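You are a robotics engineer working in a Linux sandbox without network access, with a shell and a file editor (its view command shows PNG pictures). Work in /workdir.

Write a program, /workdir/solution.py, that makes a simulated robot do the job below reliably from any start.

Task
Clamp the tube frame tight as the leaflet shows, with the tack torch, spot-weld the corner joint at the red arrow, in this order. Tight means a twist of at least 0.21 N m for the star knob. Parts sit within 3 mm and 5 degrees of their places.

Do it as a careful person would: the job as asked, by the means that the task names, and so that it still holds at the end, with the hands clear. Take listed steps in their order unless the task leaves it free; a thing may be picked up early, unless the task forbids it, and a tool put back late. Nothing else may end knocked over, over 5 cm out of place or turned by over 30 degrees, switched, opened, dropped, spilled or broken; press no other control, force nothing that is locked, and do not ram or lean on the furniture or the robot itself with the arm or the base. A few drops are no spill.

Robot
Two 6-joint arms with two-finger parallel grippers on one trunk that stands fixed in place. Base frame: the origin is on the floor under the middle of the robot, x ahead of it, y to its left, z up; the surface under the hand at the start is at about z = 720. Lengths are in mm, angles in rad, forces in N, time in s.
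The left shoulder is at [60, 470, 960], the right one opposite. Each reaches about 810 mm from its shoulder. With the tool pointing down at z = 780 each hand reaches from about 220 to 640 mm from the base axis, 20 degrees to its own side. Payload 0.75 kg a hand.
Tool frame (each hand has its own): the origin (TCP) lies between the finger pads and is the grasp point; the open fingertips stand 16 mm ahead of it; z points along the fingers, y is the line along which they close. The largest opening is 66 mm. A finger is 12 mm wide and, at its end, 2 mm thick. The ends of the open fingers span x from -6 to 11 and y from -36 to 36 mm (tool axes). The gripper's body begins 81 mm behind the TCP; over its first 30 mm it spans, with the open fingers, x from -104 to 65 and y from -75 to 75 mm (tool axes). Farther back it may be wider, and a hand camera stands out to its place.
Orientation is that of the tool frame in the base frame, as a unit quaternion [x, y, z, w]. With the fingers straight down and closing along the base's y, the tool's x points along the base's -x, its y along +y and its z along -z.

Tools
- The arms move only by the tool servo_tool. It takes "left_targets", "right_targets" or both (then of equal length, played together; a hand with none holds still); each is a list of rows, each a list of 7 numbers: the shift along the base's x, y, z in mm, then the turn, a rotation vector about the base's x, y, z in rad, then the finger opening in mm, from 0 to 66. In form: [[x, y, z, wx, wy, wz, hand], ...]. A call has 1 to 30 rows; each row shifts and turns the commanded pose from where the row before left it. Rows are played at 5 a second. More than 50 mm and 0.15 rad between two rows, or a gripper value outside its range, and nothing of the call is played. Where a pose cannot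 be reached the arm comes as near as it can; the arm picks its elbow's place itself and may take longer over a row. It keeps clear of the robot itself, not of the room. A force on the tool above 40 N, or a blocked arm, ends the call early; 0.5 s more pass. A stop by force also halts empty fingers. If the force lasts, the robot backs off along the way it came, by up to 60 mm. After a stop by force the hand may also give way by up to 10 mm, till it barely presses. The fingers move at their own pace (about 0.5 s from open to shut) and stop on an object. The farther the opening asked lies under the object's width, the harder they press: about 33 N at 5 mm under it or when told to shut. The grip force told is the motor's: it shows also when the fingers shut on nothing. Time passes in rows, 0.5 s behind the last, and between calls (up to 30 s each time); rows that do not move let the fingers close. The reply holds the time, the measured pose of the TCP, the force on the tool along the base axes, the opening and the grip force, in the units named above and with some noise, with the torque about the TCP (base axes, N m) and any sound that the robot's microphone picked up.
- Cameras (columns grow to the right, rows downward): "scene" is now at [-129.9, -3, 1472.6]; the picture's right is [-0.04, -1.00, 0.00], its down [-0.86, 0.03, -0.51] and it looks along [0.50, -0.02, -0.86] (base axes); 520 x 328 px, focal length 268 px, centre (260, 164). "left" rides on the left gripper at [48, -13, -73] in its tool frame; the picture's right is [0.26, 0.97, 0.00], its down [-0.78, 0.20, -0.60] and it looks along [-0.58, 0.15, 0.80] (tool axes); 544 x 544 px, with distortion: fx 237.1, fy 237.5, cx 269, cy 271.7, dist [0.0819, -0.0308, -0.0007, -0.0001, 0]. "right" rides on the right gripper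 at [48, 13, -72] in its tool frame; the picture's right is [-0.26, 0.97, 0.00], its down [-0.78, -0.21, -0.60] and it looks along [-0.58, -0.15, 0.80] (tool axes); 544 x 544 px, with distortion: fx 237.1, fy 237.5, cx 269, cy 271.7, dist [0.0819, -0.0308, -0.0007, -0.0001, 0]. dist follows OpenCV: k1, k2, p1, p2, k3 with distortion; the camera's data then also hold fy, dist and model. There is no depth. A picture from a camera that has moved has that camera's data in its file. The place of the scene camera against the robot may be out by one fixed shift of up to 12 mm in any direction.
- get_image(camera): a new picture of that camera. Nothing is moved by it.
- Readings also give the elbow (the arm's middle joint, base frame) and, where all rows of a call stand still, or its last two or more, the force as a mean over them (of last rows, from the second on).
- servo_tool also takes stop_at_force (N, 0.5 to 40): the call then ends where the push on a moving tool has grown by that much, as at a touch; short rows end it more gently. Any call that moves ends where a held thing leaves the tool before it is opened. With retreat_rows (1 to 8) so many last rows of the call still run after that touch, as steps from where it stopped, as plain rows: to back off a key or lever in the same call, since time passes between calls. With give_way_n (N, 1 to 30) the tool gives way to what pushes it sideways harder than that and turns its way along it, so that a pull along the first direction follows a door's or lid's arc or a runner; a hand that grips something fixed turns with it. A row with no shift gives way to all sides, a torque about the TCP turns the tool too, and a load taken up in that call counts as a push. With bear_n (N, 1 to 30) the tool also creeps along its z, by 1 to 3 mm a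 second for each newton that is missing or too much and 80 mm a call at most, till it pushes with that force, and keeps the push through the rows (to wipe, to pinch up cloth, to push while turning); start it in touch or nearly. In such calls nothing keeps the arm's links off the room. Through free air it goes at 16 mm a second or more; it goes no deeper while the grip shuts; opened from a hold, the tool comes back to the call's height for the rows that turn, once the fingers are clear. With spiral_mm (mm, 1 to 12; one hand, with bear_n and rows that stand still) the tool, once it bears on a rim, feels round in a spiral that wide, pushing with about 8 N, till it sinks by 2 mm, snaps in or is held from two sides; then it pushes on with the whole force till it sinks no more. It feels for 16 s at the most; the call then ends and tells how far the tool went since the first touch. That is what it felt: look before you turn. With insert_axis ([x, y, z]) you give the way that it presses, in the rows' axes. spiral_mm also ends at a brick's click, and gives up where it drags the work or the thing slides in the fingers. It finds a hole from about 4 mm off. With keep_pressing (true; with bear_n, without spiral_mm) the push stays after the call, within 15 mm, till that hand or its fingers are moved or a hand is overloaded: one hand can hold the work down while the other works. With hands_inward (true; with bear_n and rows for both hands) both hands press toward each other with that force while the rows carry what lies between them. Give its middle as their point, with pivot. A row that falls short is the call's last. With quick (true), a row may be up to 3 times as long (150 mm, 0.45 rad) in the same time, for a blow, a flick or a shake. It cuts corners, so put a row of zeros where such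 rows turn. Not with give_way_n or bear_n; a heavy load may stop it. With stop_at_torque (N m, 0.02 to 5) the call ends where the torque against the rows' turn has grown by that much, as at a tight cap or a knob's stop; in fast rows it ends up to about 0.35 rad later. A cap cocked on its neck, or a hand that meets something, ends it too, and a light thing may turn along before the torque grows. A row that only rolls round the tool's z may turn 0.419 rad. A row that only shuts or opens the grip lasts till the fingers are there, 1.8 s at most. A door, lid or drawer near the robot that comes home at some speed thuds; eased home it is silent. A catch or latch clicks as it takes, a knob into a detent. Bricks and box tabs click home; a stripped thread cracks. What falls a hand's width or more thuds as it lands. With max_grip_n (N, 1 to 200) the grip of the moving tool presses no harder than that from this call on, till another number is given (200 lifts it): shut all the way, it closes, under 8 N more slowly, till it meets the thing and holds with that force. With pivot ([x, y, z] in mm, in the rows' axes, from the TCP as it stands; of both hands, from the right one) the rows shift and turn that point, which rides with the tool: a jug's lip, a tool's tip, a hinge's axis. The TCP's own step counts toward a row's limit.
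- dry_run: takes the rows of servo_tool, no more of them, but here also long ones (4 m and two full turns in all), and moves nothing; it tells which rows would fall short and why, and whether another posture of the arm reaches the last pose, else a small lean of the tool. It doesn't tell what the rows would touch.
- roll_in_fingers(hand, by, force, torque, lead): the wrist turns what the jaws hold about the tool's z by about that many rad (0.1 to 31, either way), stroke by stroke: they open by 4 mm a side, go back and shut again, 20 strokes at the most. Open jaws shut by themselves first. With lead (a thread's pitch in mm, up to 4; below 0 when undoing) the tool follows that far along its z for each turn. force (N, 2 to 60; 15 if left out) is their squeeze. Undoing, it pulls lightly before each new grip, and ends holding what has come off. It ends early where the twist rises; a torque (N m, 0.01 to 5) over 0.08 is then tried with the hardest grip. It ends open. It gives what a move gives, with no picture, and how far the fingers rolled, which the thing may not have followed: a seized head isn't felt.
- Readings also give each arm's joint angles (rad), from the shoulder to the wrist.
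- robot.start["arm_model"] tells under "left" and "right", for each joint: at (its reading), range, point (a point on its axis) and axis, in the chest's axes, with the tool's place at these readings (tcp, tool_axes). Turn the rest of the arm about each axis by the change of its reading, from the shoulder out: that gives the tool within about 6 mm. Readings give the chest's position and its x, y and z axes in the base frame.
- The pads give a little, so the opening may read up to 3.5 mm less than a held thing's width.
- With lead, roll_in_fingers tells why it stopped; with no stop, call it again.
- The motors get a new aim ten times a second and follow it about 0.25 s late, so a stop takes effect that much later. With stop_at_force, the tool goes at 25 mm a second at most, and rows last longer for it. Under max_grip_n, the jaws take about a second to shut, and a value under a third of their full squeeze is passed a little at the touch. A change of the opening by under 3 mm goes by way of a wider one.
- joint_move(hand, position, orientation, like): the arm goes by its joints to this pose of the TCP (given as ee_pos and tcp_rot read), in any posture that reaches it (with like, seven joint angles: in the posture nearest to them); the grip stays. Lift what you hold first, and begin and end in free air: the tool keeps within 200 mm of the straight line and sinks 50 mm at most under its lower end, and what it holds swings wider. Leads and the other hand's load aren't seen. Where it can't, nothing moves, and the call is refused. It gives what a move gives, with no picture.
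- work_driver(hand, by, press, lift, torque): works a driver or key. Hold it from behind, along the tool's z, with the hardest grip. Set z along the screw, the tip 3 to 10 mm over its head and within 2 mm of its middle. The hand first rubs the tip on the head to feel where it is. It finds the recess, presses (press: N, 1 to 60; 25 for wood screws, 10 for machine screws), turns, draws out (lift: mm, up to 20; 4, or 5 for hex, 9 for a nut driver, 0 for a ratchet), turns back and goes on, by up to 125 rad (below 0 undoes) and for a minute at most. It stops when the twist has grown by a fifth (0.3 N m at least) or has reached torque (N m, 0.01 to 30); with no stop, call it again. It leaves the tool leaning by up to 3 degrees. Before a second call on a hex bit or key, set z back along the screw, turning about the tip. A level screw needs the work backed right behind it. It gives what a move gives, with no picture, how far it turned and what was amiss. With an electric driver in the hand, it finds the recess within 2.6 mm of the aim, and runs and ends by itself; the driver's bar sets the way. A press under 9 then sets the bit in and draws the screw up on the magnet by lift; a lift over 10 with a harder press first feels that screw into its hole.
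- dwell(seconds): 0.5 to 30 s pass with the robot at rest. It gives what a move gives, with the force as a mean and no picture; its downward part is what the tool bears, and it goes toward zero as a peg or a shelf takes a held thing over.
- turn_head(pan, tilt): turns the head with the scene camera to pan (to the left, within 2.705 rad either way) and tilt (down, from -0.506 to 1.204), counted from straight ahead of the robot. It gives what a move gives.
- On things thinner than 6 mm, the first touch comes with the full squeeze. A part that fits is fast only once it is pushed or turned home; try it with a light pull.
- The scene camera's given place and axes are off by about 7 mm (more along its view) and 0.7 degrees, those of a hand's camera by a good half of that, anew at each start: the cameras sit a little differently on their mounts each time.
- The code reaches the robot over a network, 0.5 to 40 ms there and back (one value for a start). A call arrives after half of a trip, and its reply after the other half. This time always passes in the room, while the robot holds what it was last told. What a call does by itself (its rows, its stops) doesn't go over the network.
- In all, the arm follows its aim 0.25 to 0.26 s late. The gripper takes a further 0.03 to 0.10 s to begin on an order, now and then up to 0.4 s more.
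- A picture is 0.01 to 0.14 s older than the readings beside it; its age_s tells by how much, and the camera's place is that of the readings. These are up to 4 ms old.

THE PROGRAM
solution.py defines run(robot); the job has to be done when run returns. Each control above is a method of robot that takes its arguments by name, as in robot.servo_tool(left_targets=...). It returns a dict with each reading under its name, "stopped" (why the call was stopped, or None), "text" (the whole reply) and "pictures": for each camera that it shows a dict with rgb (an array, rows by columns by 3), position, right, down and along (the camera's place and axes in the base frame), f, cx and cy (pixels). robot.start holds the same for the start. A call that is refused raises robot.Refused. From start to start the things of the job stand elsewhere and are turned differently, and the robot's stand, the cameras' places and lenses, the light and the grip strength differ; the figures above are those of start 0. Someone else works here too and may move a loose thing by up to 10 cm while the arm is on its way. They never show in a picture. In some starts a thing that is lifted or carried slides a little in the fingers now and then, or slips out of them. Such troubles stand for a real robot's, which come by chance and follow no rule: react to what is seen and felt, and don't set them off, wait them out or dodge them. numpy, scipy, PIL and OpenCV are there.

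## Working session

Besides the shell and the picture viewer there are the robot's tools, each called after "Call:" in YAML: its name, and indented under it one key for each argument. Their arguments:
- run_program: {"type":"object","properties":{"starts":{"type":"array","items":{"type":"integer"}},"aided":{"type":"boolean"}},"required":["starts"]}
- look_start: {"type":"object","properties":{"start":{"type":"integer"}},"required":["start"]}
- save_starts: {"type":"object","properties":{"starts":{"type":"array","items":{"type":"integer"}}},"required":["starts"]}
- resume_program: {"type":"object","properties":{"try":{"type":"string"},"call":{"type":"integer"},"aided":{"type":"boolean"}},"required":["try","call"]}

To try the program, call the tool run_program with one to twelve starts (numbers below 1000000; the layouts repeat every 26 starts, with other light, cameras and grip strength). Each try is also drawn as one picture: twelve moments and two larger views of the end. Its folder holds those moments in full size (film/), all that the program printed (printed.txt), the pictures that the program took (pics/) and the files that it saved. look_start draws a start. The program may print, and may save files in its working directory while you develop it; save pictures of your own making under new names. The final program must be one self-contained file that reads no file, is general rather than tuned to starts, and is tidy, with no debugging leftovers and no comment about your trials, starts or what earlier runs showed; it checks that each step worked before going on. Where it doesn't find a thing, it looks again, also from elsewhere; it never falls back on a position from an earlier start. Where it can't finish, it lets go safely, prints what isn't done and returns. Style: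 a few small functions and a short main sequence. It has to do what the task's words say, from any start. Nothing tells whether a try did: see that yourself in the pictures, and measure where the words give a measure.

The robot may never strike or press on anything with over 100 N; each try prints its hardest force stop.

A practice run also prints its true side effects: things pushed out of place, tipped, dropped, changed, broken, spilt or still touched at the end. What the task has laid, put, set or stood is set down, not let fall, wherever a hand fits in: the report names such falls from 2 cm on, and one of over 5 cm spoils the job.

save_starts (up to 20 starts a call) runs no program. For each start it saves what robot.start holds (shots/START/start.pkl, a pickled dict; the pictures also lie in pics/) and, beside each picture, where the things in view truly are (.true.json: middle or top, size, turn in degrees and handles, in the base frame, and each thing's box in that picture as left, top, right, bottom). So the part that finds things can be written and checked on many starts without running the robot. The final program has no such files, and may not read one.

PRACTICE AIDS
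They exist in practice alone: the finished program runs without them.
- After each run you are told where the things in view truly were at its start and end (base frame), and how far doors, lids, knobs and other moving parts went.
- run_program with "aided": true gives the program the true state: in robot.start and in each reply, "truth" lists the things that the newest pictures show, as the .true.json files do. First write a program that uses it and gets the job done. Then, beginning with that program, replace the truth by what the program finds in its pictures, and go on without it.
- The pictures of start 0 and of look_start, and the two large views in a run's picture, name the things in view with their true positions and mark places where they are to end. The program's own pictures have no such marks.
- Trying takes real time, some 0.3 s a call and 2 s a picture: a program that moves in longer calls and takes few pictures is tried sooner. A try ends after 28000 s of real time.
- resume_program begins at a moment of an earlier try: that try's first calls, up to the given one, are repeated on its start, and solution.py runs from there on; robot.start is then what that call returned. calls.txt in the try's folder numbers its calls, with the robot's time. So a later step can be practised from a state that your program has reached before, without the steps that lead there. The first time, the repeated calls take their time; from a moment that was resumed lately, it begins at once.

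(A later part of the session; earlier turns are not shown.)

```bash
cd /workdir && cat src/e_plan.py src/g_fit.py src/z_main.py
```

```text
# ---------------------------------------------------------------- planning

STUD_TOP = 40.0
STUDS = [span(-4, 4, y - 4, y + 4, 0, STUD_TOP) for y in (-100, 100)]
PLATE = span(-135, 135, -190, 190, TABLE, 0)
JIG = [PLATE] + [span(*block, 0, BLOCK_TOP) for block in BLOCKS]
GROUND = [span(-195, 530, -615, 615, -60, TABLE - 5), PLATE, span(-113.5, 113.5, -173.5, 173.5, TABLE, 3)]
SURROUNDINGS = [span(272, 500, 50, 490, TABLE, 400), span(335, 600, -620, -290, TABLE, 400),
                span(520, 700, -900, 900, TABLE, 900)]
BUTTON_BOX = [span(-42, 22, -38, 34, -45, -3), span(-18, 12, -14, 14, -3, 7)]
TRUNK = [span(-300, 195, -620, 620, 0, 835), span(-60, 165, 365, 575, 0, 1000), span(-60, 165, -575, -365, 0, 1000)]
STAND = [span(-73, 71, -32, 32, -103, -96), *(span(x - 6, x + 6, -28, 28, -103, -3) for x in (-50, 50))]
GRIP_DEPTH = {"clamp bar": 8.0, "star knob": 15.0}
RESTS = ([(-58, y, np.pi / 2) for y in (0, -50, 50, -100, 100)] + [(x, 0, 0) for x in (-28, 0, 28)]
         + [(-65, y, (-1) ** k * np.pi / 4) for k, y in enumerate(range(125, -126, -50))]
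         + [(-163, y, np.pi / 2) for y in (0, -80, 80)])
FINGER_GAP, HOVER, STROKE, REGRASP_COST, EDGE_COST = 4.0, 28.0, np.pi / 3, 7.0, 5.0
UP = np.array([0, 0, HOVER])


def clearance(points, boxes):
    """The least distance between the points and the boxes."""
    low, high = points.min(0), points.max(0)
    near = [box for box in boxes
            if (abs(box[0][:3, 3] - (low + high) / 2) < (high - low) / 2 + abs(box[0][:3, :3]) @ box[1] + 30).all()]
    return min([30.0] + [distance_to(box, points).min() for box in near])


def grasps(part):
    """Ways to hold a part by its top: (cost, the tool's pose in the part's frame). The hand leans along it."""
    length, _, top = part.half
    offsets = {160: (0, 25, 50, 70, 90, 110), 79.5: (0, 20, 40, 55), 39.5: (0, 12, 24, 32), 16: (0,)}[length]
    for offset in sorted({*offsets, *(-o for o in offsets)}):
        for lean in (-36, -28, -20, -10, 0, 12, 24, 33, 40, 47, 55, 63):
            depth = GRIP_DEPTH.get(part.kind, 11.0) - 6 * abs(np.sin(lean * DEG))
            grasp = shift(offset, 0, top - depth) @ ry(-lean * DEG) @ DOWN @ inv(FINGERTIP)
            mark = apply(inv(grasp), [-106 if part.kind == "clamp bar" else -length, 0, top])
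            unseen = mark[0] - 48 > 0.2 * (mark[2] + 72) and part.kind != "long tube"
            grazing = part.kind == "star knob" and lean > 24
            yield (offset / 45) ** 2 * (1 + length / 160) + ((lean + 5) / 24) ** 2 + unseen + 8 * grazing, grasp


def equal_poses(part, pose):
    """The poses that the part's symmetry makes the same."""
    count = 24 if part.kind == "star knob" else 2
    return [(0.0, pose @ rz(2 * np.pi * k / count)) for k in range(count)]


def skewed_poses(part, pose):
    """Also poses a little off, into which the shutting fingers turn the part."""
    poses = equal_poses(part, pose)
    if part.kind == "star knob":
        return poses
    yaws = (0, -15, 15, -30, 30) if part.half[0] < 100 else (0,)
    return [(cost + (roll / 6) ** 2 + (yaw / 9) ** 2, p @ rz(yaw * DEG) @ rx(roll * DEG))
            for cost, p in poses for roll in (0, -9, 9, -18, 18) for yaw in yaws]


def opening_for(part, grasp):
    """The opening with which the fingers pass a part, from the tool's pose in the part's frame."""
    if part.kind == "star knob":
        return 2 * (part.half[1] + FINGER_GAP)
    along, _, up = abs(grasp[:3, 1])
    return 2 * (part.half[1] + FINGER_GAP) + 45 * along + 22 * up


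class Stop:
    """How a hand takes or leaves a part: the tool's pose there, the shift by which it comes and goes,
    and, if need be, the one by which it first pulls the part from under something."""

    def __init__(self, cost, tool, away, opening, pull=None):
        self.cost, self.tool, self.away, self.opening, self.pull = cost, tool, away, opening, pull


def overhead_of(at, boxes):
    """The boxes that stand high near a pose, with a margin."""
    return [(pose, half + 2) for pose, half in boxes
            if pose[2, 3] > at[2, 3] + 30 and distance_to((pose, half), at[:3, 3]) < 160]


def room_along(points, way, boxes, overhead):
    """The room that points have among the boxes on that way, and from there straight up past those overhead."""
    swept = [points + u * way for u in (0.25, 0.5, 0.75, 1)]
    rising = [clearance(swept[-1] + [0, 0, z], overhead) for z in range(0, 100, 14) if overhead]
    return min([clearance(np.concatenate(swept), boxes), *rising])


def pulls_for(part, boxes):
    """Where a part cannot be lifted freely, the low shifts after which it can; the shortest first."""
    load, overhead = apply(part.pose, part.points), overhead_of(part.pose, boxes)
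    pulls = [np.r_[length * way, 7] for length in (25, 40, 60) for way in circle(8)]
    blocked = room_along(load, UP, overhead, overhead) < 8
    return [pull for pull in pulls if blocked and room_along(load, pull, boxes, overhead) > 5][:8]


def stops_at(arm, tool, part, at, boxes, pulls):
    """The ways to come to a tool's pose, from above or along the fingers, and to go off with the part:
    each with its added cost and the room that it leaves."""
    opening, overhead = opening_for(part, inv(at) @ tool), overhead_of(at, boxes)
    hand, load = apply(tool, hand_points(opening)), apply(at, part.points)
    for extra, away in enumerate((UP, -2 * HOVER * tool[:3, 2] * [1, 1, 0.35])):
        room = room_along(hand, away, boxes, overhead) if arm.spare_reach(shift(*away) @ tool) >= 0 else -1
        yield Stop(extra, tool, away, opening), min(room, room_along(load, away, overhead, overhead))
        for pull in pulls if room > 0 else ():
            if arm.spare_reach(shift(*pull) @ tool) >= 0:
                yield Stop(extra + 1.5, tool, away, opening, pull), min(room, room_along(hand, pull, boxes, overhead))


def best_stop(arm, part, grasp, poses, at, boxes, sweep=(0,), pulls=()):
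    """The best stop for this grasp at one of the poses of a part that lies `at`; None if there is none.
    `sweep` gives the turns about the vertical that the hand must be able to make there."""
    best = Stop(np.inf, None, None, None)
    for cost, pose in sorted(poses, key=lambda item: item[0]):
        tool = pose @ grasp
        if cost > best.cost or norm(wrist_of(tool) - arm.root) > REACH:
            continue
        tools = [pose @ rz(angle) @ grasp for angle in sweep]
        spare = min(arm.spare_reach(shift(z=z) @ t) for t in tools for z in (0, HOVER))
        cost += 6 * np.exp(-spare / 6) + 0.15 * abs(arm.joints_for(tool)[5])
        if spare < 0 or cost > best.cost or np.ptp([arm.joints_for(t)[5] for t in tools]) > 3.5:
            continue
        hand = hand_points(opening_for(part, inv(at) @ tool))
        room = min(clearance(apply(t, hand), boxes) for t in tools)
        for stop, free in stops_at(arm, tool, part, at, boxes, pulls) if room > 0 else ():
            stop.cost += cost + 12 * np.exp(-min(room, free) / 2.5)
            if free > 0 and stop.cost < best.cost:
                best = stop
            if free >= min(room, 8):
                break
    return best if best.cost < np.inf else None


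def stop_to_take(arm, part, grasp, boxes, pulls):
    return best_stop(arm, part, grasp, skewed_poses(part, part.pose), part.pose, boxes, pulls=pulls)


def rests_for(part, supports, others):
    """The poses in which the part would lie steady and free, to be taken anew."""
    for place in RESTS:
        rested = lay(part.kind, *place, supports)
        bottom, spread = rested.pose[2, 3] - part.half[2], grid(*[np.linspace(-1, 1, 21)] * 2, [0])
        borne = spread[heights_under(apply(rested.pose, spread * part.half), supports) > bottom - 1, :2]
        around = apply(rested.pose, spread * (part.half + 6))
        if (min(*borne.max(0), *-borne.min(0)) > 0.35 and heights_under(around, supports).max() < bottom + 1
                and clearance(around, others) > 4 and norm(rested.pose[:2, 3] - part.pose[:2, 3]) > 20):
            yield rested.pose


def shoves(arms, part, supports, boxes):
    """The free places to which shut fingers can push a part: the part there, an arm, and its four poses on the way."""
    hand, level = hand_points(0), part.half[2] - GRIP_DEPTH.get(part.kind, 11.0)
    for share, face in itertools.product((1, 2), (0, 2, 1, 3)):
        heading, behind_it = part.pose @ rz(face * np.pi / 2), part.half[face % 2] + 15
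        way = heading[:3, 0] * share * (10 + behind_it / 2)
        moved = lay(part.kind, *(part.pose[:3, 3] + way)[:2], yaw_of(part.pose), supports)
        passed = np.concatenate([apply(part.pose, part.points * 0.7) + u * way for u in (0.5, 1)])
        if moved.pose[2, 3] > part.pose[2, 3] + 1 or clearance(passed, boxes) < 0:
            continue
        for lean, yaw, arm in itertools.product((0, 20, -20, 40), range(4), arms):
            start = heading @ shift(-behind_it, 0, level) @ rz(yaw * np.pi / 2) @ ry(-lean * DEG) @ DOWN @ inv(FINGERTIP)
            end = shift(*way + 9 * heading[:3, 0]) @ start
            tools = [shift(z=HOVER) @ start, start, end, shift(z=HOVER) @ shift(*-3 * heading[:3, 0]) @ end]
            swept = np.concatenate([apply(tool, hand) for tool in (*tools, *line(start, end, 20))])
            if min(map(arm.spare_reach, tools)) > 0 and clearance(swept, boxes) > 1:
                yield moved, (arm, tools)
                break


class Leg:
    """One carry: an arm takes the part with a grasp and leaves it at a pose."""

    def __init__(self, arm, grasp, take, leave, cost):
        self.arm, self.grasp, self.take, self.leave, self.cost = arm, grasp, take, leave, cost


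def plan_leg(arms, part, goal, rests, boxes):
    """The first carry on the cheapest way to the goal: straight there, or to one of the rests,
    where the part can be taken anew. Gives it and whether it ends at the goal; None if there is no way."""
    sweep = (0, -STROKE / 2, STROKE / 2) if part.kind == "star knob" else (0,)
    ways, pulls = [], pulls_for(part, boxes)
    for arm, (cost, grasp) in itertools.product(arms, grasps(part)):
        take = stop_to_take(arm, part, grasp, boxes, pulls)
        leave = best_stop(arm, part, grasp, equal_poses(part, goal), goal, boxes, sweep)
        ways.append((arm, grasp, cost, take, leave))
    plans = [(Leg(arm, grasp, take, leave, 2 * cost + take.cost + leave.cost), True)
             for arm, grasp, cost, take, leave in ways if take and leave]
    for rest in rests:
        if any(leg.cost < REGRASP_COST + 4 for leg, _ in plans):
            break
        first, second = [], []
        for arm, grasp, cost, take, leave in ways:
            stop = best_stop(arm, part, grasp, equal_poses(part, rest), rest, boxes) if take or leave else None
            if stop and take:
                first.append(Leg(arm, grasp, take, stop, cost + take.cost + stop.cost))
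            if stop and leave:
                second.append(2 * cost + stop.cost + leave.cost)
        if first and second:
            leg = min(first, key=lambda leg: leg.cost)
            leg.cost += min(second) + REGRASP_COST + EDGE_COST * (distance_to(PLATE, rest[:3, 3] * [1, 1, 0]) > 0)
            plans.append((leg, False))
    return min(plans, key=lambda plan: plan[0].cost, default=None)


# ---------------------------------------------------------------- fitting the tubes

def tipped(seat, part, end, along, height, slope):
    """The part's pose with one end that far along and above its seat, and the other end `slope` mm higher."""
    corner = shift(end * part.half[0], 0, -part.half[2])
    return seat @ shift(end * along, 0, height) @ corner @ ry(end * slope / (2 * part.half[0])) @ inv(corner)


def lower(cell, arm, seat, rim, tolerance, tries):
    """Aligns the held part just above what stands `rim` mm over its seat and lowers it past that.
    Where it lands on top, it is lifted and tried again, later also a little aside. Gives whether it got past."""
    for attempt in range(tries):
        aim = seat @ shift(*circle(7)[3 * attempt % 7] * max(attempt - 3, 0) / 6)
        cell.steer(arm, shift(z=rim + 5) @ aim, tolerance)
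        arm.go(shift(z=rim - 9) @ aim @ inv(arm.hold), pace=3, free=False)
        log("lowered", arm.load.off(seat).ravel())  #DBG
        if arm.load.off(seat)[:, 2].mean() < rim - 3.5:
            return True
    return False


def work_in(arm, seat, wiggle):
    """Where the held part rests on an edge, wiggles it by these shifts till it drops; then pushes it lightly home."""
    for aside in wiggle:
        log("wiggle", arm.load.off(seat).ravel())  #DBG
        if arm.load.off(seat)[:, 2].mean() < 4:
            break
        arm.go(seat @ shift(*aside, -1) @ inv(arm.hold), pace=2, free=False)
    for arm.push in (2, 5, 8):
        arm.go(seat @ inv(arm.hold), pace=3, free=False)
        log("press", arm.load.off(seat).ravel())  #DBG
        if arm.load.off(seat)[:, 2].mean() < 1.2:
            break
    arm.push = 0


def insert_tube(cell, leg):
    """Dips one end between the neighbours, slides it up to one of them, and lowers the other end."""
    arm, seat = leg.arm, leg.leave.tool @ inv(leg.grasp)
    tube = arm.load
    rim = BLOCK_TOP if tube.kind == "long tube" else 20.0
    end = max((-1, 1), key=lambda end: min(arm.spare_reach(tipped(seat, tube, end, 0, rim, 10) @ leg.grasp), 25))
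    for attempt in range(4):
        inside, against = -6 - attempt, 3.5 + attempt
        cell.travel(arm, shift(z=rim + 20) @ seat @ shift(x=18) @ inv(arm.hold))
        cell.watch(arm)
        cell.steer(arm, tipped(seat, tube, end, inside, rim + 8, 10), (2.5, 1.5, 4.0))
        steps = ((inside, rim - 8, 10), (against, rim - 8, 10), (against - 1, rim - 9, 0), (0, -1, 0))
        arm.go(*(tipped(seat, tube, end, *step) @ inv(arm.hold) for step in steps), pace=3, free=False)
        back = -np.sign(tube.off(seat)[:, 1].mean())
        work_in(arm, seat, [(0, back * aside) for aside in (3, 6, -3, -6)])
        cell.watch(arm)
        log("in?", tube.off(seat).ravel())  #DBG
        if tube.off(seat)[:, 2].mean() < 3.5 and tube.off(seat)[:, 2].max() < 6.5:
            break
        arm.go(shift(z=rim + 10) @ seat @ inv(arm.hold), pace=5)
    check_seat(cell, leg, seat)


def check_seat(cell, leg, seat):
    """Lets go of the part, and looks whether it is in its seat."""
    part = cell.release(leg.arm, leg.leave)
    pics, guess = cell.views(leg.arm, part, leg.leave, 2), part.pose
    sigma = np.array([0.01, 1.5, 3, 1e-5, 3 / part.half[0], 1.5 / part.half[0]])
    for part.pose, reaches in ((seat, (6, 3, 1.5)), (guess, (16, 7, 3, 1.5))):
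        score = fit_box(pics, part, sigma, reaches, cell.covers(part), "none")
        log("check", round(float(score), 2), getattr(part, "info", None), part.off(seat).ravel(), cell.robot.truth(part))  #DBG
        if score > 0.55:
            break
    part.lost = score < 0.4
    if part.lost or abs(part.off(seat)[:, 1]).max() > 2.2 or part.off(seat)[:, 2].max() > 3.6:
        raise Again(f"the {part.kind} is not in its seat")


def insert_bar(cell, leg):
    """Lowers the bar's holes over both studs, and wiggles it where it catches on them."""
    arm, seat = leg.arm, leg.leave.tool @ inv(leg.grasp)
    rim = STUD_TOP - 20
    cell.travel(arm, shift(z=rim + 15) @ seat @ inv(arm.hold))
    cell.watch(arm)
    for _ in range(3):
        lower(cell, arm, seat, rim, (1.2, 1.2, 3), 12)
        cell.watch(arm)
        if (arm.load.off(seat)[:, 2] < rim - 2).all():
            break
    else:
        raise Again("the bar does not go over the studs")
    work_in(arm, seat, [(0, 0), *6 * circle(7)[3 * np.arange(11) % 7]])
    check_seat(cell, leg, seat)


# ---------------------------------------------------------------- the job

TUBE_SEATS = ([("long tube", flat(x, 0, 10, np.pi / 2)) for x in (-90, 90)]
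              + [("cross tube", flat(0, y, 10)) for y in (-150, 150, -50, 50)]
              + [("short tube", flat(x, y, 10, np.pi / 2)) for y in (100, -100, 0) for x in (35, -35)])


def set_up(cell):
    cell.find_station()
    cell.survey()
    for arm in cell.arms:
        cell.calibrate(arm)
    cell.survey()


def lay_tubes(cell):
    for kind, seat in TUBE_SEATS:
        cell.persist(Cell.bring, kind, seat, insert_tube)
        cell.robot.checkpoint(cell)  #DBG


def lay_bar(cell):
    cell.persist(Cell.bring, "clamp bar", flat(0, 0, 25, np.pi / 2), insert_bar)
    cell.robot.checkpoint(cell)  #DBG


def tighten_knobs(cell):
    for y in (100, -100):
        cell.persist(clamp, flat(0, y, KNOB_STARTED))
        cell.robot.checkpoint(cell)  #DBG


def tack_joint(cell):
    cell.persist(weld)


def job(cell):
    steps = [set_up, lay_tubes, lay_bar, tighten_knobs, tack_joint]
    try:
        while steps:
            steps[0](cell)
            steps.pop(0)
    except (Failed, cell.robot.Refused) as trouble:
        print(f"Stopped, as {trouble}. Not done:", ", ".join(step.__name__.replace("_", " ") for step in steps))
        import traceback; log(traceback.format_exc())  #DBG
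    try:
        cell.let_go()
    except (Failed, cell.robot.Refused) as trouble:
        print(f"The hands are not clear, as {trouble}.")


def run(robot):
    import sys; sys.path.insert(0, "/workdir"); import dbg; return dbg.run(robot, globals())  #DBG
    job(Cell(robot))
```

```bash
cd /workdir && cat src/f_cell.py
```

```text
# ---------------------------------------------------------------- the work cell

SCENE_ERROR = np.array([10, 10, 10, 0.012, 0.012, 0.012])
UNCALIBRATED = np.array([15, 15, 15, 0.06, 0.06, 0.06])
CALIBRATED = np.array([1.5, 1.5, 1.5, 0.005, 0.005, 0.005])
ASKEW, SLIDE, FAR_SLIDE, PULLED_BY_LEAD = np.array([(1, 1, 0.3, 0.002, 0.01, 0.01), (1, 0.03, 0.7, 0.001, 0.03, 0.0007),
                                                    (3, 0.3, 1.5, 0.002, 0.08, 0.003), (0, 0.5, 0, 0.01, 0, 0.04)])
JIG_VIEWS = ((-170, 0, 200, 0, 0), (-110, 70, 110, -25, -10), (-110, -70, 110, 25, -10), (-60, 0, 80, 0, 20),
             (-40, -50, 90, 70, 15), (0, 0, 120, 130, 25), (20, 0, 90, 160, 25), (-130, 0, 75, 0, 0),
             (-40, 50, 90, -70, 15), (0, 0, 120, -130, 25))
SPOTS = np.array([(-90, -340), (-90, -500), (80, -310), (100, -520), (220, -400), (200, -220), (-165, -170), (-70, -290),
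                  (-70, -560), (-165, 0), (0, -110), (0, 90), (180, -50), (-110, 270), (100, 270), (-110, 450), (100, 450)])


class Cell:
    """The bench as the robot knows it."""

    def __init__(self, robot):
        self.robot, self.parts, self.gone, self.surveys = robot, [], [], 0
        self.arms = self.left, self.right = [Arm(robot, side) for side in ("left", "right")]
        self.fixed, self.fixtures, self.joint, self.base = [], STUDS, None, np.eye(4)

    def covers(self, without=None):
        """What can hide other things from a camera."""
        return self.fixtures + [box for part in self.parts if part is not without for box in part.boxes]

    def obstacles(self, without=None):
        return self.fixed + self.covers(without)

    def other(self, arm):
        return self.right if arm is self.left else self.left

    def in_way_of(self, arm):
        return self.obstacles(arm.load) + carried(self.other(arm).pose, HAND_BOXES)

    def supports(self):
        return JIG + [part.box for part in self.parts if part.placed]

    def scene_picture(self):
        pic = Picture(self.robot.get_image(camera="scene")["pictures"]["scene"])
        pic.pose = self.base @ pic.read
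        return pic

    def find_station(self):
        """Finds the jig, its arrow, the torch and START with the head's camera."""
        for arm in self.arms:
            arm.jump(arm.rest_pose())
            arm.parked = True
        self.base = shift(z=TABLE - BENCH_HEIGHT)
        for pan, tilt in ((None, None), (0, 1.0), (-0.3, 0.9), (0.3, 0.9)):
            if pan is not None:
                self.robot.turn_head(pan=pan, tilt=tilt)
            pic = self.scene_picture()
            if match_blocks(pic, SCENE_ERROR) and track_jig(pic, SCENE_ERROR, reaches=(3, 2, 1.5)) is not None:
                self.joint, torch, button = find_joint(pic), find_torch(pic), find_button(pic)
                if self.joint is not None and torch and button:
                    break
        else:
            raise Failed("the jig with its arrow, the torch and START are not all to be seen")
        self.base, self.parts = pic.pose @ inv(pic.read), [torch]
        for arm in self.arms:
            arm.base = arm.fitted_base = arm.rough_base = self.base
        self.fixed = GROUND + SURROUNDINGS + carried(self.base, TRUNK)
        self.fixtures = STUDS + carried(torch.pose, STAND) + carried(button.pose, BUTTON_BOX)

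    def calibrate(self, arm):
        self.make_room(arm)
        for view in JIG_VIEWS:
            self.travel(arm, arm.view_of((0, 0), *view))
            pic = arm.picture()
            if arm.views or match_blocks(pic, UNCALIBRATED):
                spread = track_jig(pic, UNCALIBRATED)
                log("calib", arm.side, getattr(pic, "info", None), (pic.pose - arm.pose @ arm.mount)[:3, 3])  #DBG
                if spread is not None:
                    arm.calibrate(pic, spread)
        log("calibrated", arm.offsets * 1000, untwist(inv(arm.read_mount) @ arm.mount) * [1, 1, 1, 1000, 1000, 1000])  #DBG
        if len(arm.views) < 6:
            raise Failed(f"the {arm.side} camera does not see the jig well enough")

    def look(self, arm):
        """A picture from the hand. Where it shows the jig, it corrects the arm's pose."""
        base, arm.base = arm.base, arm.fitted_base
        pic = arm.picture()
        if track_jig(pic, CALIBRATED, self.covers(), (6, 3, 1.5)) is None:
            pic.pose = base @ inv(arm.base) @ pic.pose
        arm.base = pic.pose @ inv(arm.pose @ arm.mount) @ arm.base
        arm.place_load()
        self.robot.note(kind="look", side=arm.side, cam=pic.pose, tool=arm.pose, width=arm.width, mount=arm.mount, parts=[(p.kind, p.pose) for p in self.parts], load=self.parts.index(arm.load) if arm.load in self.parts else None, info=getattr(pic, "info", None))  #DBG
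        return pic

    def route(self, arm, goal, width):
        """Rows of joint values that lead to a pose over whatever is in the way, no higher than needed."""
        boxes, points = self.in_way_of(arm), hand_points(width)
        if arm.load:
            points = np.r_[points, apply(arm.hold, arm.load.points)]
        start, ways = arm.pose_at(arm.target), []
        wanted = min(18, *(clearance(apply(pose, points), boxes) - 2 for pose in (start, goal)))
        for height in np.arange(min(start[2, 3], goal[2, 3], 290), 300, 15):
            joints = arm.way_over(start, goal, height)
            ways.append((min(clearance(apply(arm.pose_at(q), points), boxes) for q in joints), joints))
            if ways[-1][0] >= wanted:
                return joints
        log("tight travel", max(way[0] for way in ways), wanted)  #DBG
        return max(ways, key=lambda way: way[0] // 2)[1]

    def travel(self, arm, goal, grip=None):
        """Moves to a pose; where the arm is stopped, it rises and sets out anew."""
        arm.grip = arm.grip if grip is None else grip
        for _ in range(3):
            if not arm.aim_known:
                arm.go(shift(z=40) @ arm.pose)
                arm.jump(arm.pose)
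            if arm.play(self.route(arm, goal, max(arm.width, arm.grip))):
                return
        raise Failed(f"the {arm.side} arm is blocked")

    def park(self, arm):
        if not arm.parked:
            arm.base = arm.fitted_base
            self.travel(arm, arm.rest_pose(), OPEN)
            arm.parked = True

    def make_room(self, arm):
        self.park(self.other(arm))

    def survey(self):
        """Checks that the loose parts lie where they did, and seeks the others: first where they got lost,
        then with the head's camera, then all over the bench."""
        self.let_go()
        pic = self.scene_picture()
        lost = [part for part in self.parts if part.lost]
        self.gone += lost
        self.parts = [part for part in self.parts if not part.lost]
        self.parts = [part for part in self.parts if part.kind not in BARS or not part.on_table
                      or fit_lying([pic], part, self.covers(part)) > 0.6]
        places = [part.pose[:2, 3] for part in lost]
        self.seek(places)
        self.gather([pic], 1.8)
        if self.missing("tack torch"):
            self.parts += filter(None, [find_torch(pic)])
        self.surveys += 1
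        spots = SPOTS + 30 * circle(7)[3 * self.surveys % 7] * (self.surveys > 2)
        self.seek(sorted(spots, key=lambda spot: min([norm(spot - place) for place in places] or [0])))
        log("survey", [(p.kind[:3], *map(round, p.pose[:3, 3]), round(yaw_of(p.pose) / DEG)) for p in self.parts if not p.placed])  #DBG

    def gather(self, pics, least):
        """Adds the missing tubes, or the bar, as far as the pictures show them that clearly.
        Where one got lost, only two pictures count."""
        for kind in filter(self.missing, BARS):
            supports = JIG + [part.box for part in self.parts if part.kind in BARS]
            for part in find_bars(pics, kind, self.covers(), supports):
                known = any(overlap(part, other) for other in self.parts)
                void = len(pics) == 1 and self.was_lost(part)
                log("found", len(pics), kind, part.pose[:3, 3], round(part.score, 2), known, void, self.robot.truth(part)) if self.gone else 0  #DBG
                if part.score > least and self.missing(kind) and not known and not void:
                    self.parts.append(part)

    def was_lost(self, part):
        return any(norm(part.pose[:3, 3] - other.pose[:3, 3]) < 8 for other in self.gone)

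    def view(self, spot, aside=0):
        """A hand's picture of a spot on the bench."""
        arm = self.right if spot[1] < 100 else self.left
        self.make_room(arm)
        poses = [arm.view_of(spot, ahead, aside, 135, -aside / 3, 0) for ahead in range(-45, -300, -40)]
        self.travel(arm, next(pose for pose in [*poses, arm.rest_pose()] if self.free(arm, pose)), OPEN)
        return self.look(arm)

    def free(self, arm, pose, margin=8):
        return arm.spare_reach(pose) >= 0 and clearance(apply(pose, hand_points(OPEN)), self.in_way_of(arm)) > margin

    def seek(self, spots):
        """Looks at the spots in turn till all parts are known."""
        for spot in spots:
            if not self.right.views or not any(map(self.missing, (*BARS, "star knob"))):
                return
            pics = [self.view(spot, aside) for aside in ((-50, 50) if any(map(self.missing, BARS)) else (0,))]
            self.gather(pics, 1.0)
            for knob in (knob for pic in pics for knob in find_knobs(pic, (*spot, TABLE + 20), 220, self.supports())):
                known = any(norm((knob.pose - part.pose)[:2, 3]) < 28 for part in self.parts if part.kind == "star knob")
                log("knob?", spot, knob.pose[:2, 3], knob.score, self.robot.truth(knob)) if not known else 0  #DBG
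                if self.missing("star knob") and not known:
                    self.parts.append(knob)

    def missing(self, kind):
        return COUNTS[kind] - sum(part.kind == kind for part in self.parts)

    def in_sight(self, part, camera):
        """Whether most of a part's edges show to a camera in that pose."""
        edges = apply(part.pose, box_edges(part, apply(inv(part.pose), camera[:3, 3]))[0][:, 0])
        return behind(camera[:3, 3], edges, overhead_of(part.pose, self.covers(part))).mean() < 0.4

    def views(self, arm, part, stop, count):
        """Pictures of the part at a stop, from above it; two are taken from both sides."""
        axis, pics = (stop.tool @ arm.mount)[:3, 2], []
        for aside in (0, -35, 35, -70, 70) if count == 1 else (-35, 35, -70, 70, 0):
            for back in (-60 * axis + [0, 0, 45], -30 * axis + [0, 0, 60], [0, 0, 80], [0, 0, 30] + stop.away):
                pose = shift(*back) @ stop.tool @ shift(y=aside)
                if len(pics) < count and self.free(arm, pose) and self.in_sight(part, pose @ arm.mount):
                    self.travel(arm, pose, OPEN)
                    pics.append(self.look(arm))
                    break
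        if not pics:
            self.travel(arm, shift(*stop.away) @ stop.tool, stop.opening)
        return pics or [self.look(arm)]

    def refind(self, pics, part):
        """Measures a lying part anew, and gives how it was moved. One that was lost here before may fit less well."""
        if not any(self.in_sight(part, pic.pose) for pic in pics):
            return np.eye(4)
        before, fits = part.pose, []
        start = lay(part.kind, *before[:2, 3], yaw_of(before), []).pose if part.on_table else before
        ends, least = ("all", 0.4 if self.was_lost(part) else 0.65) if part.on_table else ("clear", 0.4)
        for along in (0, -6, 6, -12, 12):
            part.pose = start @ shift(x=along)
            fits.append((fit_lying(pics, part, self.covers(part), 8, 10, ends) - abs(along) / 200, part.pose))
        score, part.pose = max(fits, key=lambda fit: fit[0])
        log("refind", part.kind, np.array([f[0] for f in fits]), getattr(part, "info", None), untwist(inv(before) @ part.pose) * [1, 1, 1, 57, 57, 57], self.robot.truth(part))  #DBG
        if score < least:
            part.pose, part.lost = before, True
            raise Again(f"the {part.kind} is not where it was")
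        return part.pose @ inv(before)

    def inspect(self, arm, part, stop):
        """Checks from close by that a part still lies at a stop, and gives how it was moved."""
        self.make_room(arm)
        return self.refind(self.views(arm, part, stop, 1 if part.on_table or part.placed else 2), part)

    def watch(self, arm):
        """Measures how the held part sits in the fingers. At first it may sit askew, later it may slide or swing."""
        pic, part, fresh = self.look(arm), arm.load, arm.first_hold is None
        before, best = arm.hold if fresh else arm.first_hold, 0.45
        usual = np.maximum(ASKEW if fresh else SLIDE, (part.kind == "tack torch") * PULLED_BY_LEAD)
        far = [(np.maximum(usual, FAR_SLIDE), (16, 7, 3, 1.5), pitch) for pitch in (0, -7, 7, -14, 14)]
        for sigma, reaches, pitch in [(usual, (7, 3, 1.5), 0), *far]:
            part.pose = arm.pose @ shift(z=10) @ ry(pitch * DEG) @ shift(z=-10) @ before
            score = fit_box([pic], part, sigma, reaches, self.covers(part), "clear") - 0.12 * (sigma is not usual)
            log("watch", pitch, round(float(score), 2), getattr(part, "info", None), untwist(inv(arm.pose @ before) @ part.pose) * [1, 1, 1, 57, 57, 57], self.robot.truth(part)) if score > best else 0  #DBG
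            if score > best:
                best, arm.hold = score, inv(arm.pose) @ part.pose
                arm.first_hold = arm.hold if fresh or sigma is not usual else arm.first_hold
            if best > 0.6:
                break
        arm.place_load()

    def take(self, leg, part):
        """Picks a part up, after a last look at it."""
        arm, stop = leg.arm, leg.take
        self.travel(arm, shift(*stop.away) @ stop.tool, stop.opening)
        tool = self.refind([self.look(arm)], part) @ stop.tool
        arm.settle(shift(*0.8 * stop.away) @ tool, (4, 1.5, 4))
        if not arm.settle(tool, (3, 1.5, 2)):
            arm.go(shift(*stop.away) @ tool)
            raise Again(f"the fingers did not get down to the {part.kind}")
        lying = inv(arm.pose) @ part.pose
        arm.set_grip(0, 1)
        log("gripped", arm.width, untwist(inv(tool) @ arm.pose)[:3], arm.reply[arm.side + "_gripper_force"])  #DBG
        if not -6.5 < arm.width - 2 * part.half[1] < 9:
            part.lost = True
            arm.set_grip(stop.opening, 1)
            arm.go(shift(*stop.away) @ tool)
            raise Again(f"the fingers missed the {part.kind}")
        arm.load, arm.hold, arm.first_hold = part, inv(leg.grasp), None
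        arm.hold[[0, 2], 3] = lying[[0, 2], 3]
        if stop.pull is not None:
            arm.go(shift(*stop.pull) @ tool, pace=5)
            tool, stop.away = shift(*stop.pull[:2]) @ tool, UP
        arm.way_back = arm.base, Leg(arm, leg.grasp, None, Stop(0, tool, stop.away, stop.opening), 0)
        arm.go(shift(*stop.away) @ tool, pace=8)
        self.watch(arm)

    def steer(self, arm, pose, tolerance, limit=10.0):
        """Lowers the held part to a pose, again and again till its ends are within the tolerances along its axes."""
        for attempt in range(8):
            arm.go(shift(z=7) @ pose @ inv(arm.hold), pose @ inv(arm.hold))
            if not attempt:
                self.watch(arm)
            error = abs(arm.load.off(pose))
            log("steer", arm.load.off(pose).ravel())  #DBG
            if (error < np.array(tolerance) * (1 + attempt / 8)).all():
                return
            if attempt > 2 and error.max() > limit:
                raise Again(f"the {arm.load.kind} does not get to its place as it is held")

    def release(self, arm, stop):
        arm.relax()
        part, arm.load = arm.load, None
        arm.set_grip(stop.opening, 1)
        arm.go(shift(*stop.away) @ arm.pose, pace=8)
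        return part

    def set_down(self, leg):
        """Lays the held part on a rest."""
        arm, pose = leg.arm, leg.leave.tool @ inv(leg.grasp)
        self.travel(arm, shift(*leg.leave.away) @ pose @ inv(arm.hold))
        self.steer(arm, shift(z=leg.leave.away[2] / 2) @ pose, (3, 2, 5), np.inf)
        arm.go(shift(z=-4) @ pose @ inv(arm.hold), pace=4, free=False)
        self.release(arm, leg.leave).pose = pose

    def put_back(self, arm):
        """Lays the held part where it was taken from."""
        arm.base, leg = arm.way_back
        self.set_down(leg)

    def rests(self, part):
        others = [other.box for other in self.parts if other is not part and not other.placed]
        return rests_for(part, self.supports(), STUDS + others)

    def choose(self, kind, goal):
        """A loose part of this kind, its next carry, and whether that ends at the goal."""
        for arm in self.arms:
            arm.base = arm.fitted_base
        loose, plans = [part for part in self.parts if part.kind == kind and not part.placed], []
        loose.sort(key=lambda part: norm(part.pose[:2, 3] - goal[:2, 3]) - 40 * part.pose[2, 3])
        for part in loose:
            plan = plan_leg(self.arms, part, goal, self.rests(part), self.obstacles(part))
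            plans += [(part, *plan)] if plan else []
            if not part.on_table and not plan:
                self.shove(part, goal)
            if plan and (plan[0].cost < 20 or not part.on_table):
                return plans[-1]
        if plans:
            return min(plans, key=lambda plan: plan[1].cost)
        for part in loose:
            self.shove(part, goal)
        raise Again(f"no {kind} is within reach")

    def shove(self, part, goal):
        """Pushes a part that the fingers cannot get at to where they can, if there is a way."""
        boxes = self.obstacles(part)
        for moved, (arm, tools) in shoves(self.arms, part, self.supports(), boxes):
            if plan_leg(self.arms, moved, goal, self.rests(moved), boxes):
                log("SHOVE", part.kind, part.pose[:3, 3], moved.pose[:3, 3], arm.side, tools[1][:3, 2])  #DBG
                self.make_room(arm)
                self.travel(arm, tools[0], 0)
                self.look(arm)
                if arm.settle(tools[1], (2, 2, 2)):
                    arm.go(tools[2], pace=4, free=False)
                arm.go(tools[3] @ inv(tools[2]) @ arm.pose)
                part.pose, part.lost = moved.pose, True
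                raise Again(f"the {part.kind} had to be pushed clear")

    def lay_flat(self, leg, part):
        """Lays a tube that is held across its corners on a rest, where it falls on a face."""
        stops = [best_stop(leg.arm, part, leg.grasp, equal_poses(part, rest), rest, self.obstacles(part))
                 for rest in self.rests(part)]
        leg.leave = min(filter(None, stops), key=lambda stop: stop.cost, default=leg.leave)
        self.set_down(leg)

    def bring(self, kind, goal, fit):
        """Sees to it that a part of this kind is at the goal, where `fit` puts it in. Gives the part."""
        for part in self.parts:
            if part.placed and norm(part.pose[:3, 3] - goal[:3, 3]) < 12:
                return part
        for _ in range(5):
            part, leg, last = self.choose(kind, goal)
            log("LEG", kind, goal[:2, 3], "from", part.pose[:3, 3].round(), leg.arm.side, "s", (leg.grasp @ FINGERTIP)[0, 3].round(), "lean", (np.arcsin(leg.grasp[0, 2]) / DEG).round(), "cost", np.array([leg.cost, leg.take.cost, leg.leave.cost]), last or (leg.leave.tool @ inv(leg.grasp))[:3, 3])  #DBG
            self.inspect(leg.arm, part, leg.take)
            boxes = self.obstacles(part)
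            leg.take = stop_to_take(leg.arm, part, leg.grasp, boxes, pulls_for(part, boxes))
            log("   take", leg.take and (round(leg.take.cost, 1), leg.take.away, leg.take.pull))  #DBG
            if not leg.take:
                continue
            self.take(leg, part)
            if not last:
                self.set_down(leg)
            elif leg.arm.width > 2 * part.half[1] + 2.5:
                self.lay_flat(leg, part)
            else:
                fit(self, leg)
                part.pose, part.placed = goal, True
                return part
        raise Again(f"the {kind} does not get to its place")

    def let_go(self):
        """Puts back what a hand holds, and takes both hands out of the way."""
        for arm in self.arms:
            if arm.load:
                self.make_room(arm)
                self.put_back(arm)
        for arm in self.arms:
            self.park(arm)

    def persist(self, step, *details):
        """Does a step. After a trouble it looks over the bench and begins the step anew."""
        for attempt in range(10):
            try:
                if attempt:
                    self.survey()
                return step(self, *details)
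            except Again as trouble:
                print(f"Looking again: {trouble}.")
                log("AGAIN", trouble)  #DBG
        raise Failed("too many troubles")
```

```bash
cd /workdir && cat src/h_knob.py src/i_torch.py; cat build.py show.py bead.py lg.sh tmp/ed.py
```

```text
# ---------------------------------------------------------------- the knobs

KNOB_STARTED, KNOB_HOME, KNOB_WIDTH, PITCH = 47.0, 40.0, 30.7, 1.25
SNUG, TIGHT, LEAST_SHARE, WRIST_FRICTION = 0.12, 0.35, 0.8, 0.08


def swing(arm, seat, grasp, start, end, hop=0.0):
    """Turns the hand about the stud; with open fingers it hops, so as to come down on its place."""
    shares = np.linspace(0, 1, int(abs(end - start) / 0.13) + 2)[1:]
    poses = [shift(z=hop) @ seat @ rz(start + u * (end - start)) @ grasp for u in shares]
    poses += [seat @ rz(end) @ grasp] if hop else []
    return arm.play([arm.joints_for(pose) for pose in poses], free=hop > 0)


def start_knob(cell, leg):
    """Sets the knob on its stud and gives it a first turn. A light pull tells whether the thread has taken."""
    arm, seat = leg.arm, leg.leave.tool @ inv(leg.grasp)
    cell.travel(arm, shift(z=20) @ seat @ rz(STROKE / 2) @ inv(arm.hold))
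    for attempt in range(16):
        aim = seat @ shift(*circle(7)[3 * attempt % 7] * np.clip(attempt - 1, 0, 9) / 4)
        cell.steer(arm, shift(z=8) @ aim @ rz(STROKE / 2), (1, 1, 3))
        arm.go(shift(z=-2) @ aim @ rz(STROKE / 2) @ inv(arm.hold), pace=3, free=False)
        log("set on", untwist(inv(seat) @ arm.load.pose)[:3], cell.robot.truth(arm.load))  #DBG
        swing(arm, shift(z=-2) @ aim, inv(arm.hold), STROKE / 2, -STROKE / 2)
        down = arm.pose
        arm.go(shift(z=10) @ down, pace=4, free=False)
        log("pulled", (arm.pose - down)[:3, 3], cell.robot.truth(arm.load))  #DBG
        if arm.pose[2, 3] - down[2, 3] < 4.5:
            cell.release(arm, leg.leave)
            return
        swing(arm, shift(z=10) @ aim, inv(arm.hold), -STROKE / 2, STROKE / 2)
    raise Failed("the knob does not take on its stud")


def best_turn(cell, knob, haste):
    """The arm, grasp and stop for turning a knob on its stud, and half of their stroke.
    In haste a wide stroke counts, otherwise an upright hand, which holds best."""
    ways = []
    for arm, (_, grasp), half in itertools.product(cell.arms, grasps(knob), np.array([30, 45, 60, 75]) * DEG):
        arm.base = arm.fitted_base
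        sweep = np.linspace(-half, half, 5)
        stop = best_stop(arm, knob, grasp, equal_poses(knob, knob.pose), knob.pose, cell.obstacles(knob), sweep)
        cost = 8 * grasp[0, 2] ** 2 + 3 / half if haste else 25 * grasp[0, 2] ** 2 + half
        ways += [(cost + stop.cost, arm, grasp, stop, half)] if stop else []
    if not ways:
        raise Failed("the knob is out of reach")
    return min(ways, key=lambda way: way[0])[1:]


def regrip(arm, seat, grasp, start, end):
    """Opens, turns the hand back and takes the knob anew. Gives whether it is in the fingers."""
    arm.set_grip(46, 1)
    for _ in range(4):
        if not swing(arm, seat, grasp, start, end, hop=6):
            break
        start, off = end, apply(inv(seat @ rz(end)), (arm.pose @ inv(grasp))[:3, 3])
        if (abs(off) < (2.5, 3, 2.5)).all():
            arm.set_grip(0, 1)
            log("regrip", arm.width, off)  #DBG
            return abs(arm.width - KNOB_WIDTH) < 2.5
    return False


def turn_knob(cell, knob, twist):
    """Turns a knob down in steps till the wrist feels this twist against it; where the fingers slip first, a bit less."""
    arm, grasp, stop, half = best_turn(cell, knob, twist < TIGHT)
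    seat, step = stop.tool @ inv(grasp), (15 if twist < TIGHT else 5) * DEG
    log("TURN", arm.side, "lean", np.arcsin(grasp[0, 2]) / DEG, "half", half / DEG)  #DBG
    cell.inspect(arm, knob, stop)
    knob.pose = seat
    cell.travel(arm, shift(*stop.away) @ stop.tool, 46)
    cell.look(arm)
    arm.settle(shift(z=12) @ seat @ rz(half) @ grasp, (2, 2, 4))
    angle, gripped_at, reached = half, None, False
    for count in range(int(16 * np.pi / step)):
        if gripped_at is None or angle < -half + step / 2:
            start, angle = angle, half if angle < -half + 2.5 * step else angle
            if not regrip(arm, seat, grasp, start, angle):
                break
            gripped_at = (arm.pose @ inv(grasp))[:2, 3]
        start, angle = angle, -half if seat[2, 3] > KNOB_HOME + 0.9 and twist < TIGHT else angle - step
        if not swing(arm, seat, grasp, start, angle):
            break
        seat[2, 3] = max(seat[2, 3] - PITCH * (start - angle) / (2 * np.pi), KNOB_HOME)
        felt, drift = (-arm.twist - WRIST_FRICTION) / abs(grasp[2, 2]), norm((arm.pose @ inv(grasp))[:2, 3] - gripped_at)
        log("   twist", round(felt, 2), arm.width, round(drift, 1), cell.robot.yaw(knob))  #DBG
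        reached = felt > twist * max(1 - count / 100, LEAST_SHARE)
        if reached:
            break
        if drift > 4.5 or arm.width < KNOB_WIDTH - 1.6:
            gripped_at = None
    arm.set_grip(46, 1)
    arm.go(shift(*stop.away) @ arm.pose, pace=8)
    if not reached:
        raise Again("the knob is not tight yet")
    return felt


def clamp(cell, seat):
    """Sees to it that a knob sits on this stud and is tight."""
    knob = cell.bring("star knob", seat, start_knob)
    turn_knob(cell, knob, SNUG)
    print(f"The knob is tight at {turn_knob(cell, knob, TIGHT):.2f} N m.")


# ---------------------------------------------------------------- the weld

TORCH_GRASP = shift(5, 0, -12) @ DOWN @ inv(FINGERTIP)
TORCH_TILT = ry(-20 * DEG) @ rx(10 * DEG)
STAND_OFF, BESIDE_GAP, SLACK_YAW = 11.3, 1.7, 30 * DEG
TRIGGER_PUSHES, UNDER = (np.r_[8, np.linspace(15, 35, 14)], np.linspace(37, 43, 5)), 10.0
MOUTH, TRIGGER = NOZZLE @ shift(x=-23), shift(-20, 4, -26)


def aimed(cell, yaw):
    """The torch's pose with its nozzle at the stand-off from the joint, aimed just beside the gap between the tubes."""
    return shift(x=-BESIDE_GAP) @ flat(*cell.joint, yaw) @ TORCH_TILT @ shift(*-apply(MOUTH, (-STAND_OFF, 0, 0)))


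def plan_tack(cell):
    """The least yaw of the torch at which the left fingertips reach under its trigger, and their pose on the torch."""
    pokes = [TRIGGER @ rz(slant * DEG) @ rx(90 * DEG) @ rz(np.pi) @ inv(FINGERTIP) for slant in range(-35, 11, 5)]
    for yaw in np.arange(26, 66) * DEG:
        spares = [min(cell.left.spare_reach(shift(z=-z) @ aimed(cell, yaw) @ poke @ shift(z=depth), SWIVEL)
                      for z, depth in ((0, 0), (UNDER, 7), (UNDER, -45))) for poke in pokes]
        if max(spares) > 0:
            return yaw, pokes[np.argmax(spares)]
    raise Failed("the trigger is not within reach")


def seen_off(pics, part, sigma, boxes=(), ends="all"):
    """The shift that takes a part to where the pictures show it."""
    seen = Part(part.kind, part.pose)
    score = fit_box(pics, seen, np.r_[sigma, [1e-5] * 3], (16, 7, 3, 1.5), boxes, ends)
    log("seen", part.kind, round(float(score), 2), getattr(seen, "info", None), (seen.pose - part.pose)[:3, 3])  #DBG
    if score < 0.35:
        raise Again(f"the {part.kind} is not to be seen")
    return (seen.pose - part.pose)[:3, 3]


def nozzle_offset(cell):
    """By how much the nozzle lies off where the right arm takes it to be.
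    The left hand sees it from two sides, and measures it against the tube under it."""
    left, pics = cell.left, []
    for asides in (range(-60, 91, 30), range(90, -61, -30)):
        poses = (left.view_of(cell.joint[:2], ahead, aside, 75, -aside / 4, 30)
                 for aside in asides for ahead in range(-60, -220, -20))
        pose = next((pose for pose in poses if pose[2, 3] < 100 and cell.free(left, pose, 25)), None)
        if pose is None:
            raise Failed("there is no room to look at the nozzle")
        cell.travel(left, pose, OPEN)
        pics.append(cell.look(left))
    cell.watch(cell.right)
    tube = min(cell.parts, key=lambda part: norm(part.pose[:3, 3] - cell.joint * [0, 1, 0.5]))
    level = seen_off(pics, tube, (0.1, 0.3, 2), cell.covers(tube), "none")
    return seen_off(pics, Part("nozzle", cell.right.load.pose @ NOZZLE), (4, 4, 4)) - level


def has_bead(pic, joint):
    """Whether a shiny bead shows on the joint; bare tubes look the same all along their seam."""
    patch = sample(pic.grey, pic.project(grid(range(-9, 10), range(-5, 6), [-0.5]) + joint)).reshape(19, -1)
    log("bead", np.std(patch - np.median(patch, 1, keepdims=True)) / patch.mean())  #DBG
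    uneven = np.std(patch - np.median(patch, 1, keepdims=True)) > 0.06 * patch.mean()
    return uneven and np.percentile(patch[5:14, 2:9], 80) > 0.7 * np.median(patch[[0, -1]])


def hold_still(cell, arm, pose):
    """Brings the torch's mouth to where it lies in this pose, and keeps it there."""
    for attempt in range(10):
        arm.go(shift(z=7) @ pose @ inv(arm.hold), pose @ inv(arm.hold))
        arm.relax()
        cell.watch(arm)
        miss = ((arm.load.pose - pose) @ MOUTH)[:3, 3]
        log("aim", miss)  #DBG
        if (abs(miss) < np.array([1.5, 1.5, 0.7]) * (1 + attempt / 9)).all():
            return True
    return False


def pull_trigger(arm, touch):
    """Pushes the trigger up for three seconds, slowly harder so that the torch stays put, and lets go.
    If it has not clicked by then, it pushes on a little."""
    rows = arm.rows_along(arm.straight([touch], 4))
    for pushes in TRIGGER_PUSHES:
        for arm.push in -pushes:
            rows += arm.rows_to(arm.target)
        arm.send(rows)
        log("pushed", (arm.pose - touch)[:3, 3], arm.robot.torch())  #DBG
        rows = []
        if "click" in arm.reply["text"]:
            break
    arm.push = 0
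    arm.send(arm.rows_to(arm.target) + arm.rows_along(arm.straight([shift(z=-UNDER) @ touch], 8)))
    log("off", len(rows), (arm.pose - touch)[:3, 3], arm.robot.torch())  #DBG


def fire(cell):
    """Aims the held torch at the joint and pulls its trigger with the left hand."""
    left, right = cell.arms
    yaw, poke = plan_tack(cell)
    log("TACK", yaw / DEG)  #DBG
    above = shift(z=30) @ aimed(cell, min(yaw, SLACK_YAW))
    cell.travel(right, above @ inv(right.hold))
    cell.steer(right, shift(z=12) @ aimed(cell, yaw), (2.5, 2.5, 2.5))
    goal = shift(*-nozzle_offset(cell)) @ aimed(cell, yaw)
    touch = goal @ poke
    left.set_grip(0, 1)
    cell.travel(left, shift(z=-UNDER) @ touch @ shift(z=-45))
    cell.watch(right)
    touch = shift(*seen_off([cell.look(left)], right.load, (3, 2, 3))) @ touch
    if left.settle(shift(z=-UNDER) @ touch, (2.5, 2.5, 2.5)) and hold_still(cell, right, goal):
        pull_trigger(left, touch)
    left.go(shift(z=-UNDER) @ touch @ shift(z=-45), touch @ shift(z=-90))
    right.go(above @ inv(right.hold))
    cell.park(left)


def weld(cell):
    """Takes the torch, tacks the joint, puts the torch back in its stand and looks for the bead."""
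    if cell.missing("tack torch"):
        raise Again("the tack torch is not in its stand")
    torch = next(part for part in cell.parts if part.kind == "tack torch")
    cell.right.base = cell.right.fitted_base
    stop = Stop(0, torch.pose @ TORCH_GRASP, np.array([0, 0, 45.0]), 50)
    stop.tool = cell.inspect(cell.right, torch, stop) @ stop.tool
    cell.take(Leg(cell.right, TORCH_GRASP, stop, None, 0), torch)
    fire(cell)
    cell.put_back(cell.right)
    if not has_bead(cell.view(cell.joint[:2]), cell.joint):
        raise Again("no bead shows on the joint")
import sys,glob,re
final='--final' in sys.argv
extra=[a for a in sys.argv[1:] if not a.startswith('--')]
src=''.join(open(f).read() for f in sorted(glob.glob('/workdir/src/*.py')))
if final: src=''.join(l for l in src.splitlines(True) if '#DBG' not in l)
open('/workdir/lib.py','w').write(src)
for e in extra: src+='\n\n'+open(e).read()
compile(src,'solution.py','exec')
open('/workdir/solution.py','w').write(src)
print(len(src.splitlines()),'lines')
"""show.py run n1 n2 ... : hand pictures with the model (as it was before the fit) drawn in"""
import sys; sys.path.insert(0,'/workdir')
from ld import *
def looks(run):
    log,ex=pickle.load(open(run+'/log.pkl','rb')); return log,{n:e for n,e in ex if e['kind']=='look'}
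def hidden(pic,e):
    for side in (-1, 1):
        points = apply(inv(e['mount']), finger(side, e['width']+.7))
        for near in (points[:len(points) // 2], points[len(points) // 3:]):
            cv2.fillConvexPoly(pic.hidden, cv2.convexHull(pic.pixels(near[near[:, 2] > 5]).round().astype(np.int32)), 1.0)
    pic.hidden = cv2.dilate(pic.hidden, np.ones((3, 3)))
def getpic(run,n,L):
    p=load(run,n)
    if n in L: p.pose=L[n]['cam']; hidden(p,L[n])
    return p
def draw(p,parts,k=1.,mask=True,gamma=.8):
    im=(255*(cv2.resize(p.rgb,None,fx=k,fy=k,interpolation=cv2.INTER_CUBIC).clip(0,255)/255)**gamma).astype(np.uint8)
    for kind,pose in parts:
        pt=Part(kind,pose); a,b,c=pt.half
        if kind=='star knob': e=np.array([(r*np.cos(t),r*np.sin(t),c) for t in np.arange(0,6.28,.2) for r in (4,16)])
        else: e=box_edges(pt,apply(inv(pose),p.pose[:3,3]))[0][:,0]
        X=apply(inv(p.pose)@pose,e); X=X[X[:,2]>10]
        for u,v in (p.pixels(X)+.5)*k-.5:
            if 0<=u<im.shape[1]-1 and 0<=v<im.shape[0]-1: im[int(round(v)),int(round(u))]=(255,0,255) if kind!='clamp bar' else (0,255,0)
    if mask:
        cs,_=cv2.findContours(cv2.resize(p.hidden,None,fx=k,fy=k,interpolation=0).astype(np.uint8),cv2.RETR_LIST,cv2.CHAIN_APPROX_NONE); cv2.drawContours(im,cs,-1,(0,120,0),1)
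    return im[::-1,::-1].copy()
if __name__=='__main__':
    a=sys.argv[1:]; k=1.;cols=3
    if a[0].startswith('-'): k,cols=map(float,a.pop(0)[1:].split(',')); cols=int(cols)
    run=glob.glob(f'/workdir/runs/{int(a[0]):03d}_start{a[0].split(":")[1]}' if ':' in a[0] and 0 else (f'/workdir/runs/{int(a[0].split(":")[0]):03d}_start'+(a[0].split(':')[1] if ':' in a[0] else '*')))[0]
    log,L=looks(run); ims=[]
    for n in map(int,a[1:]):
        p=getpic(run,n,L); im=draw(p,L[n]['parts'] if n in L else [],k)
        if p.rgb.shape[0]!=p.rgb.shape[1]: im=im[::-1,::-1].copy()
        cv2.putText(im,str(n),(4,16),0,.6,(255,255,0),2); ims.append(im)
    save('a.png',tile(ims,cols))
"""bead.py RUN... : ortho view of the joint in the last hand picture(s)"""
import sys; sys.path.insert(0,'/workdir')
from show import *
ims=[]
for a in sys.argv[1:]:
  for run in sorted(glob.glob(f'/workdir/runs/{a}*')):
    log,L=looks(run); n=max(L); p=getpic(run,n,L); im=ortho(p,shift(z=21),-110,-50,-180,-120,0.2); cv2.putText(im,os.path.basename(run),(4,290),0,.5,(255,255,0),1); ims.append(im)
save('a.png',tile(ims,min(len(ims),5)))
#!/bin/bash
# lg.sh RUN pattern [width]
cat /workdir/runs/$1*/dbg.txt | sed 's/array//g; s/np.float64//g; s/ \+/ /g; s/\[ /[/g; s/ \]/]/g' | grep -E "$2" | cut -c1-${3:-150}
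import glob
def path(f): return glob.glob('/workdir/src/'+f+'*')[0]
def sub(f,a,b,cnt=1):
    f=path(f); s=open(f).read(); assert a in s,(f,a); open(f,'w').write(s.replace(a,b,cnt))
def between(f,a,b,new):
    """replace from the start of a up to (not including) b; b None = to the end"""
    f=path(f); s=open(f).read(); i=s.index(a); j=len(s) if b is None else s.index(b,i+1); open(f,'w').write(s[:i]+new+s[j:])
```

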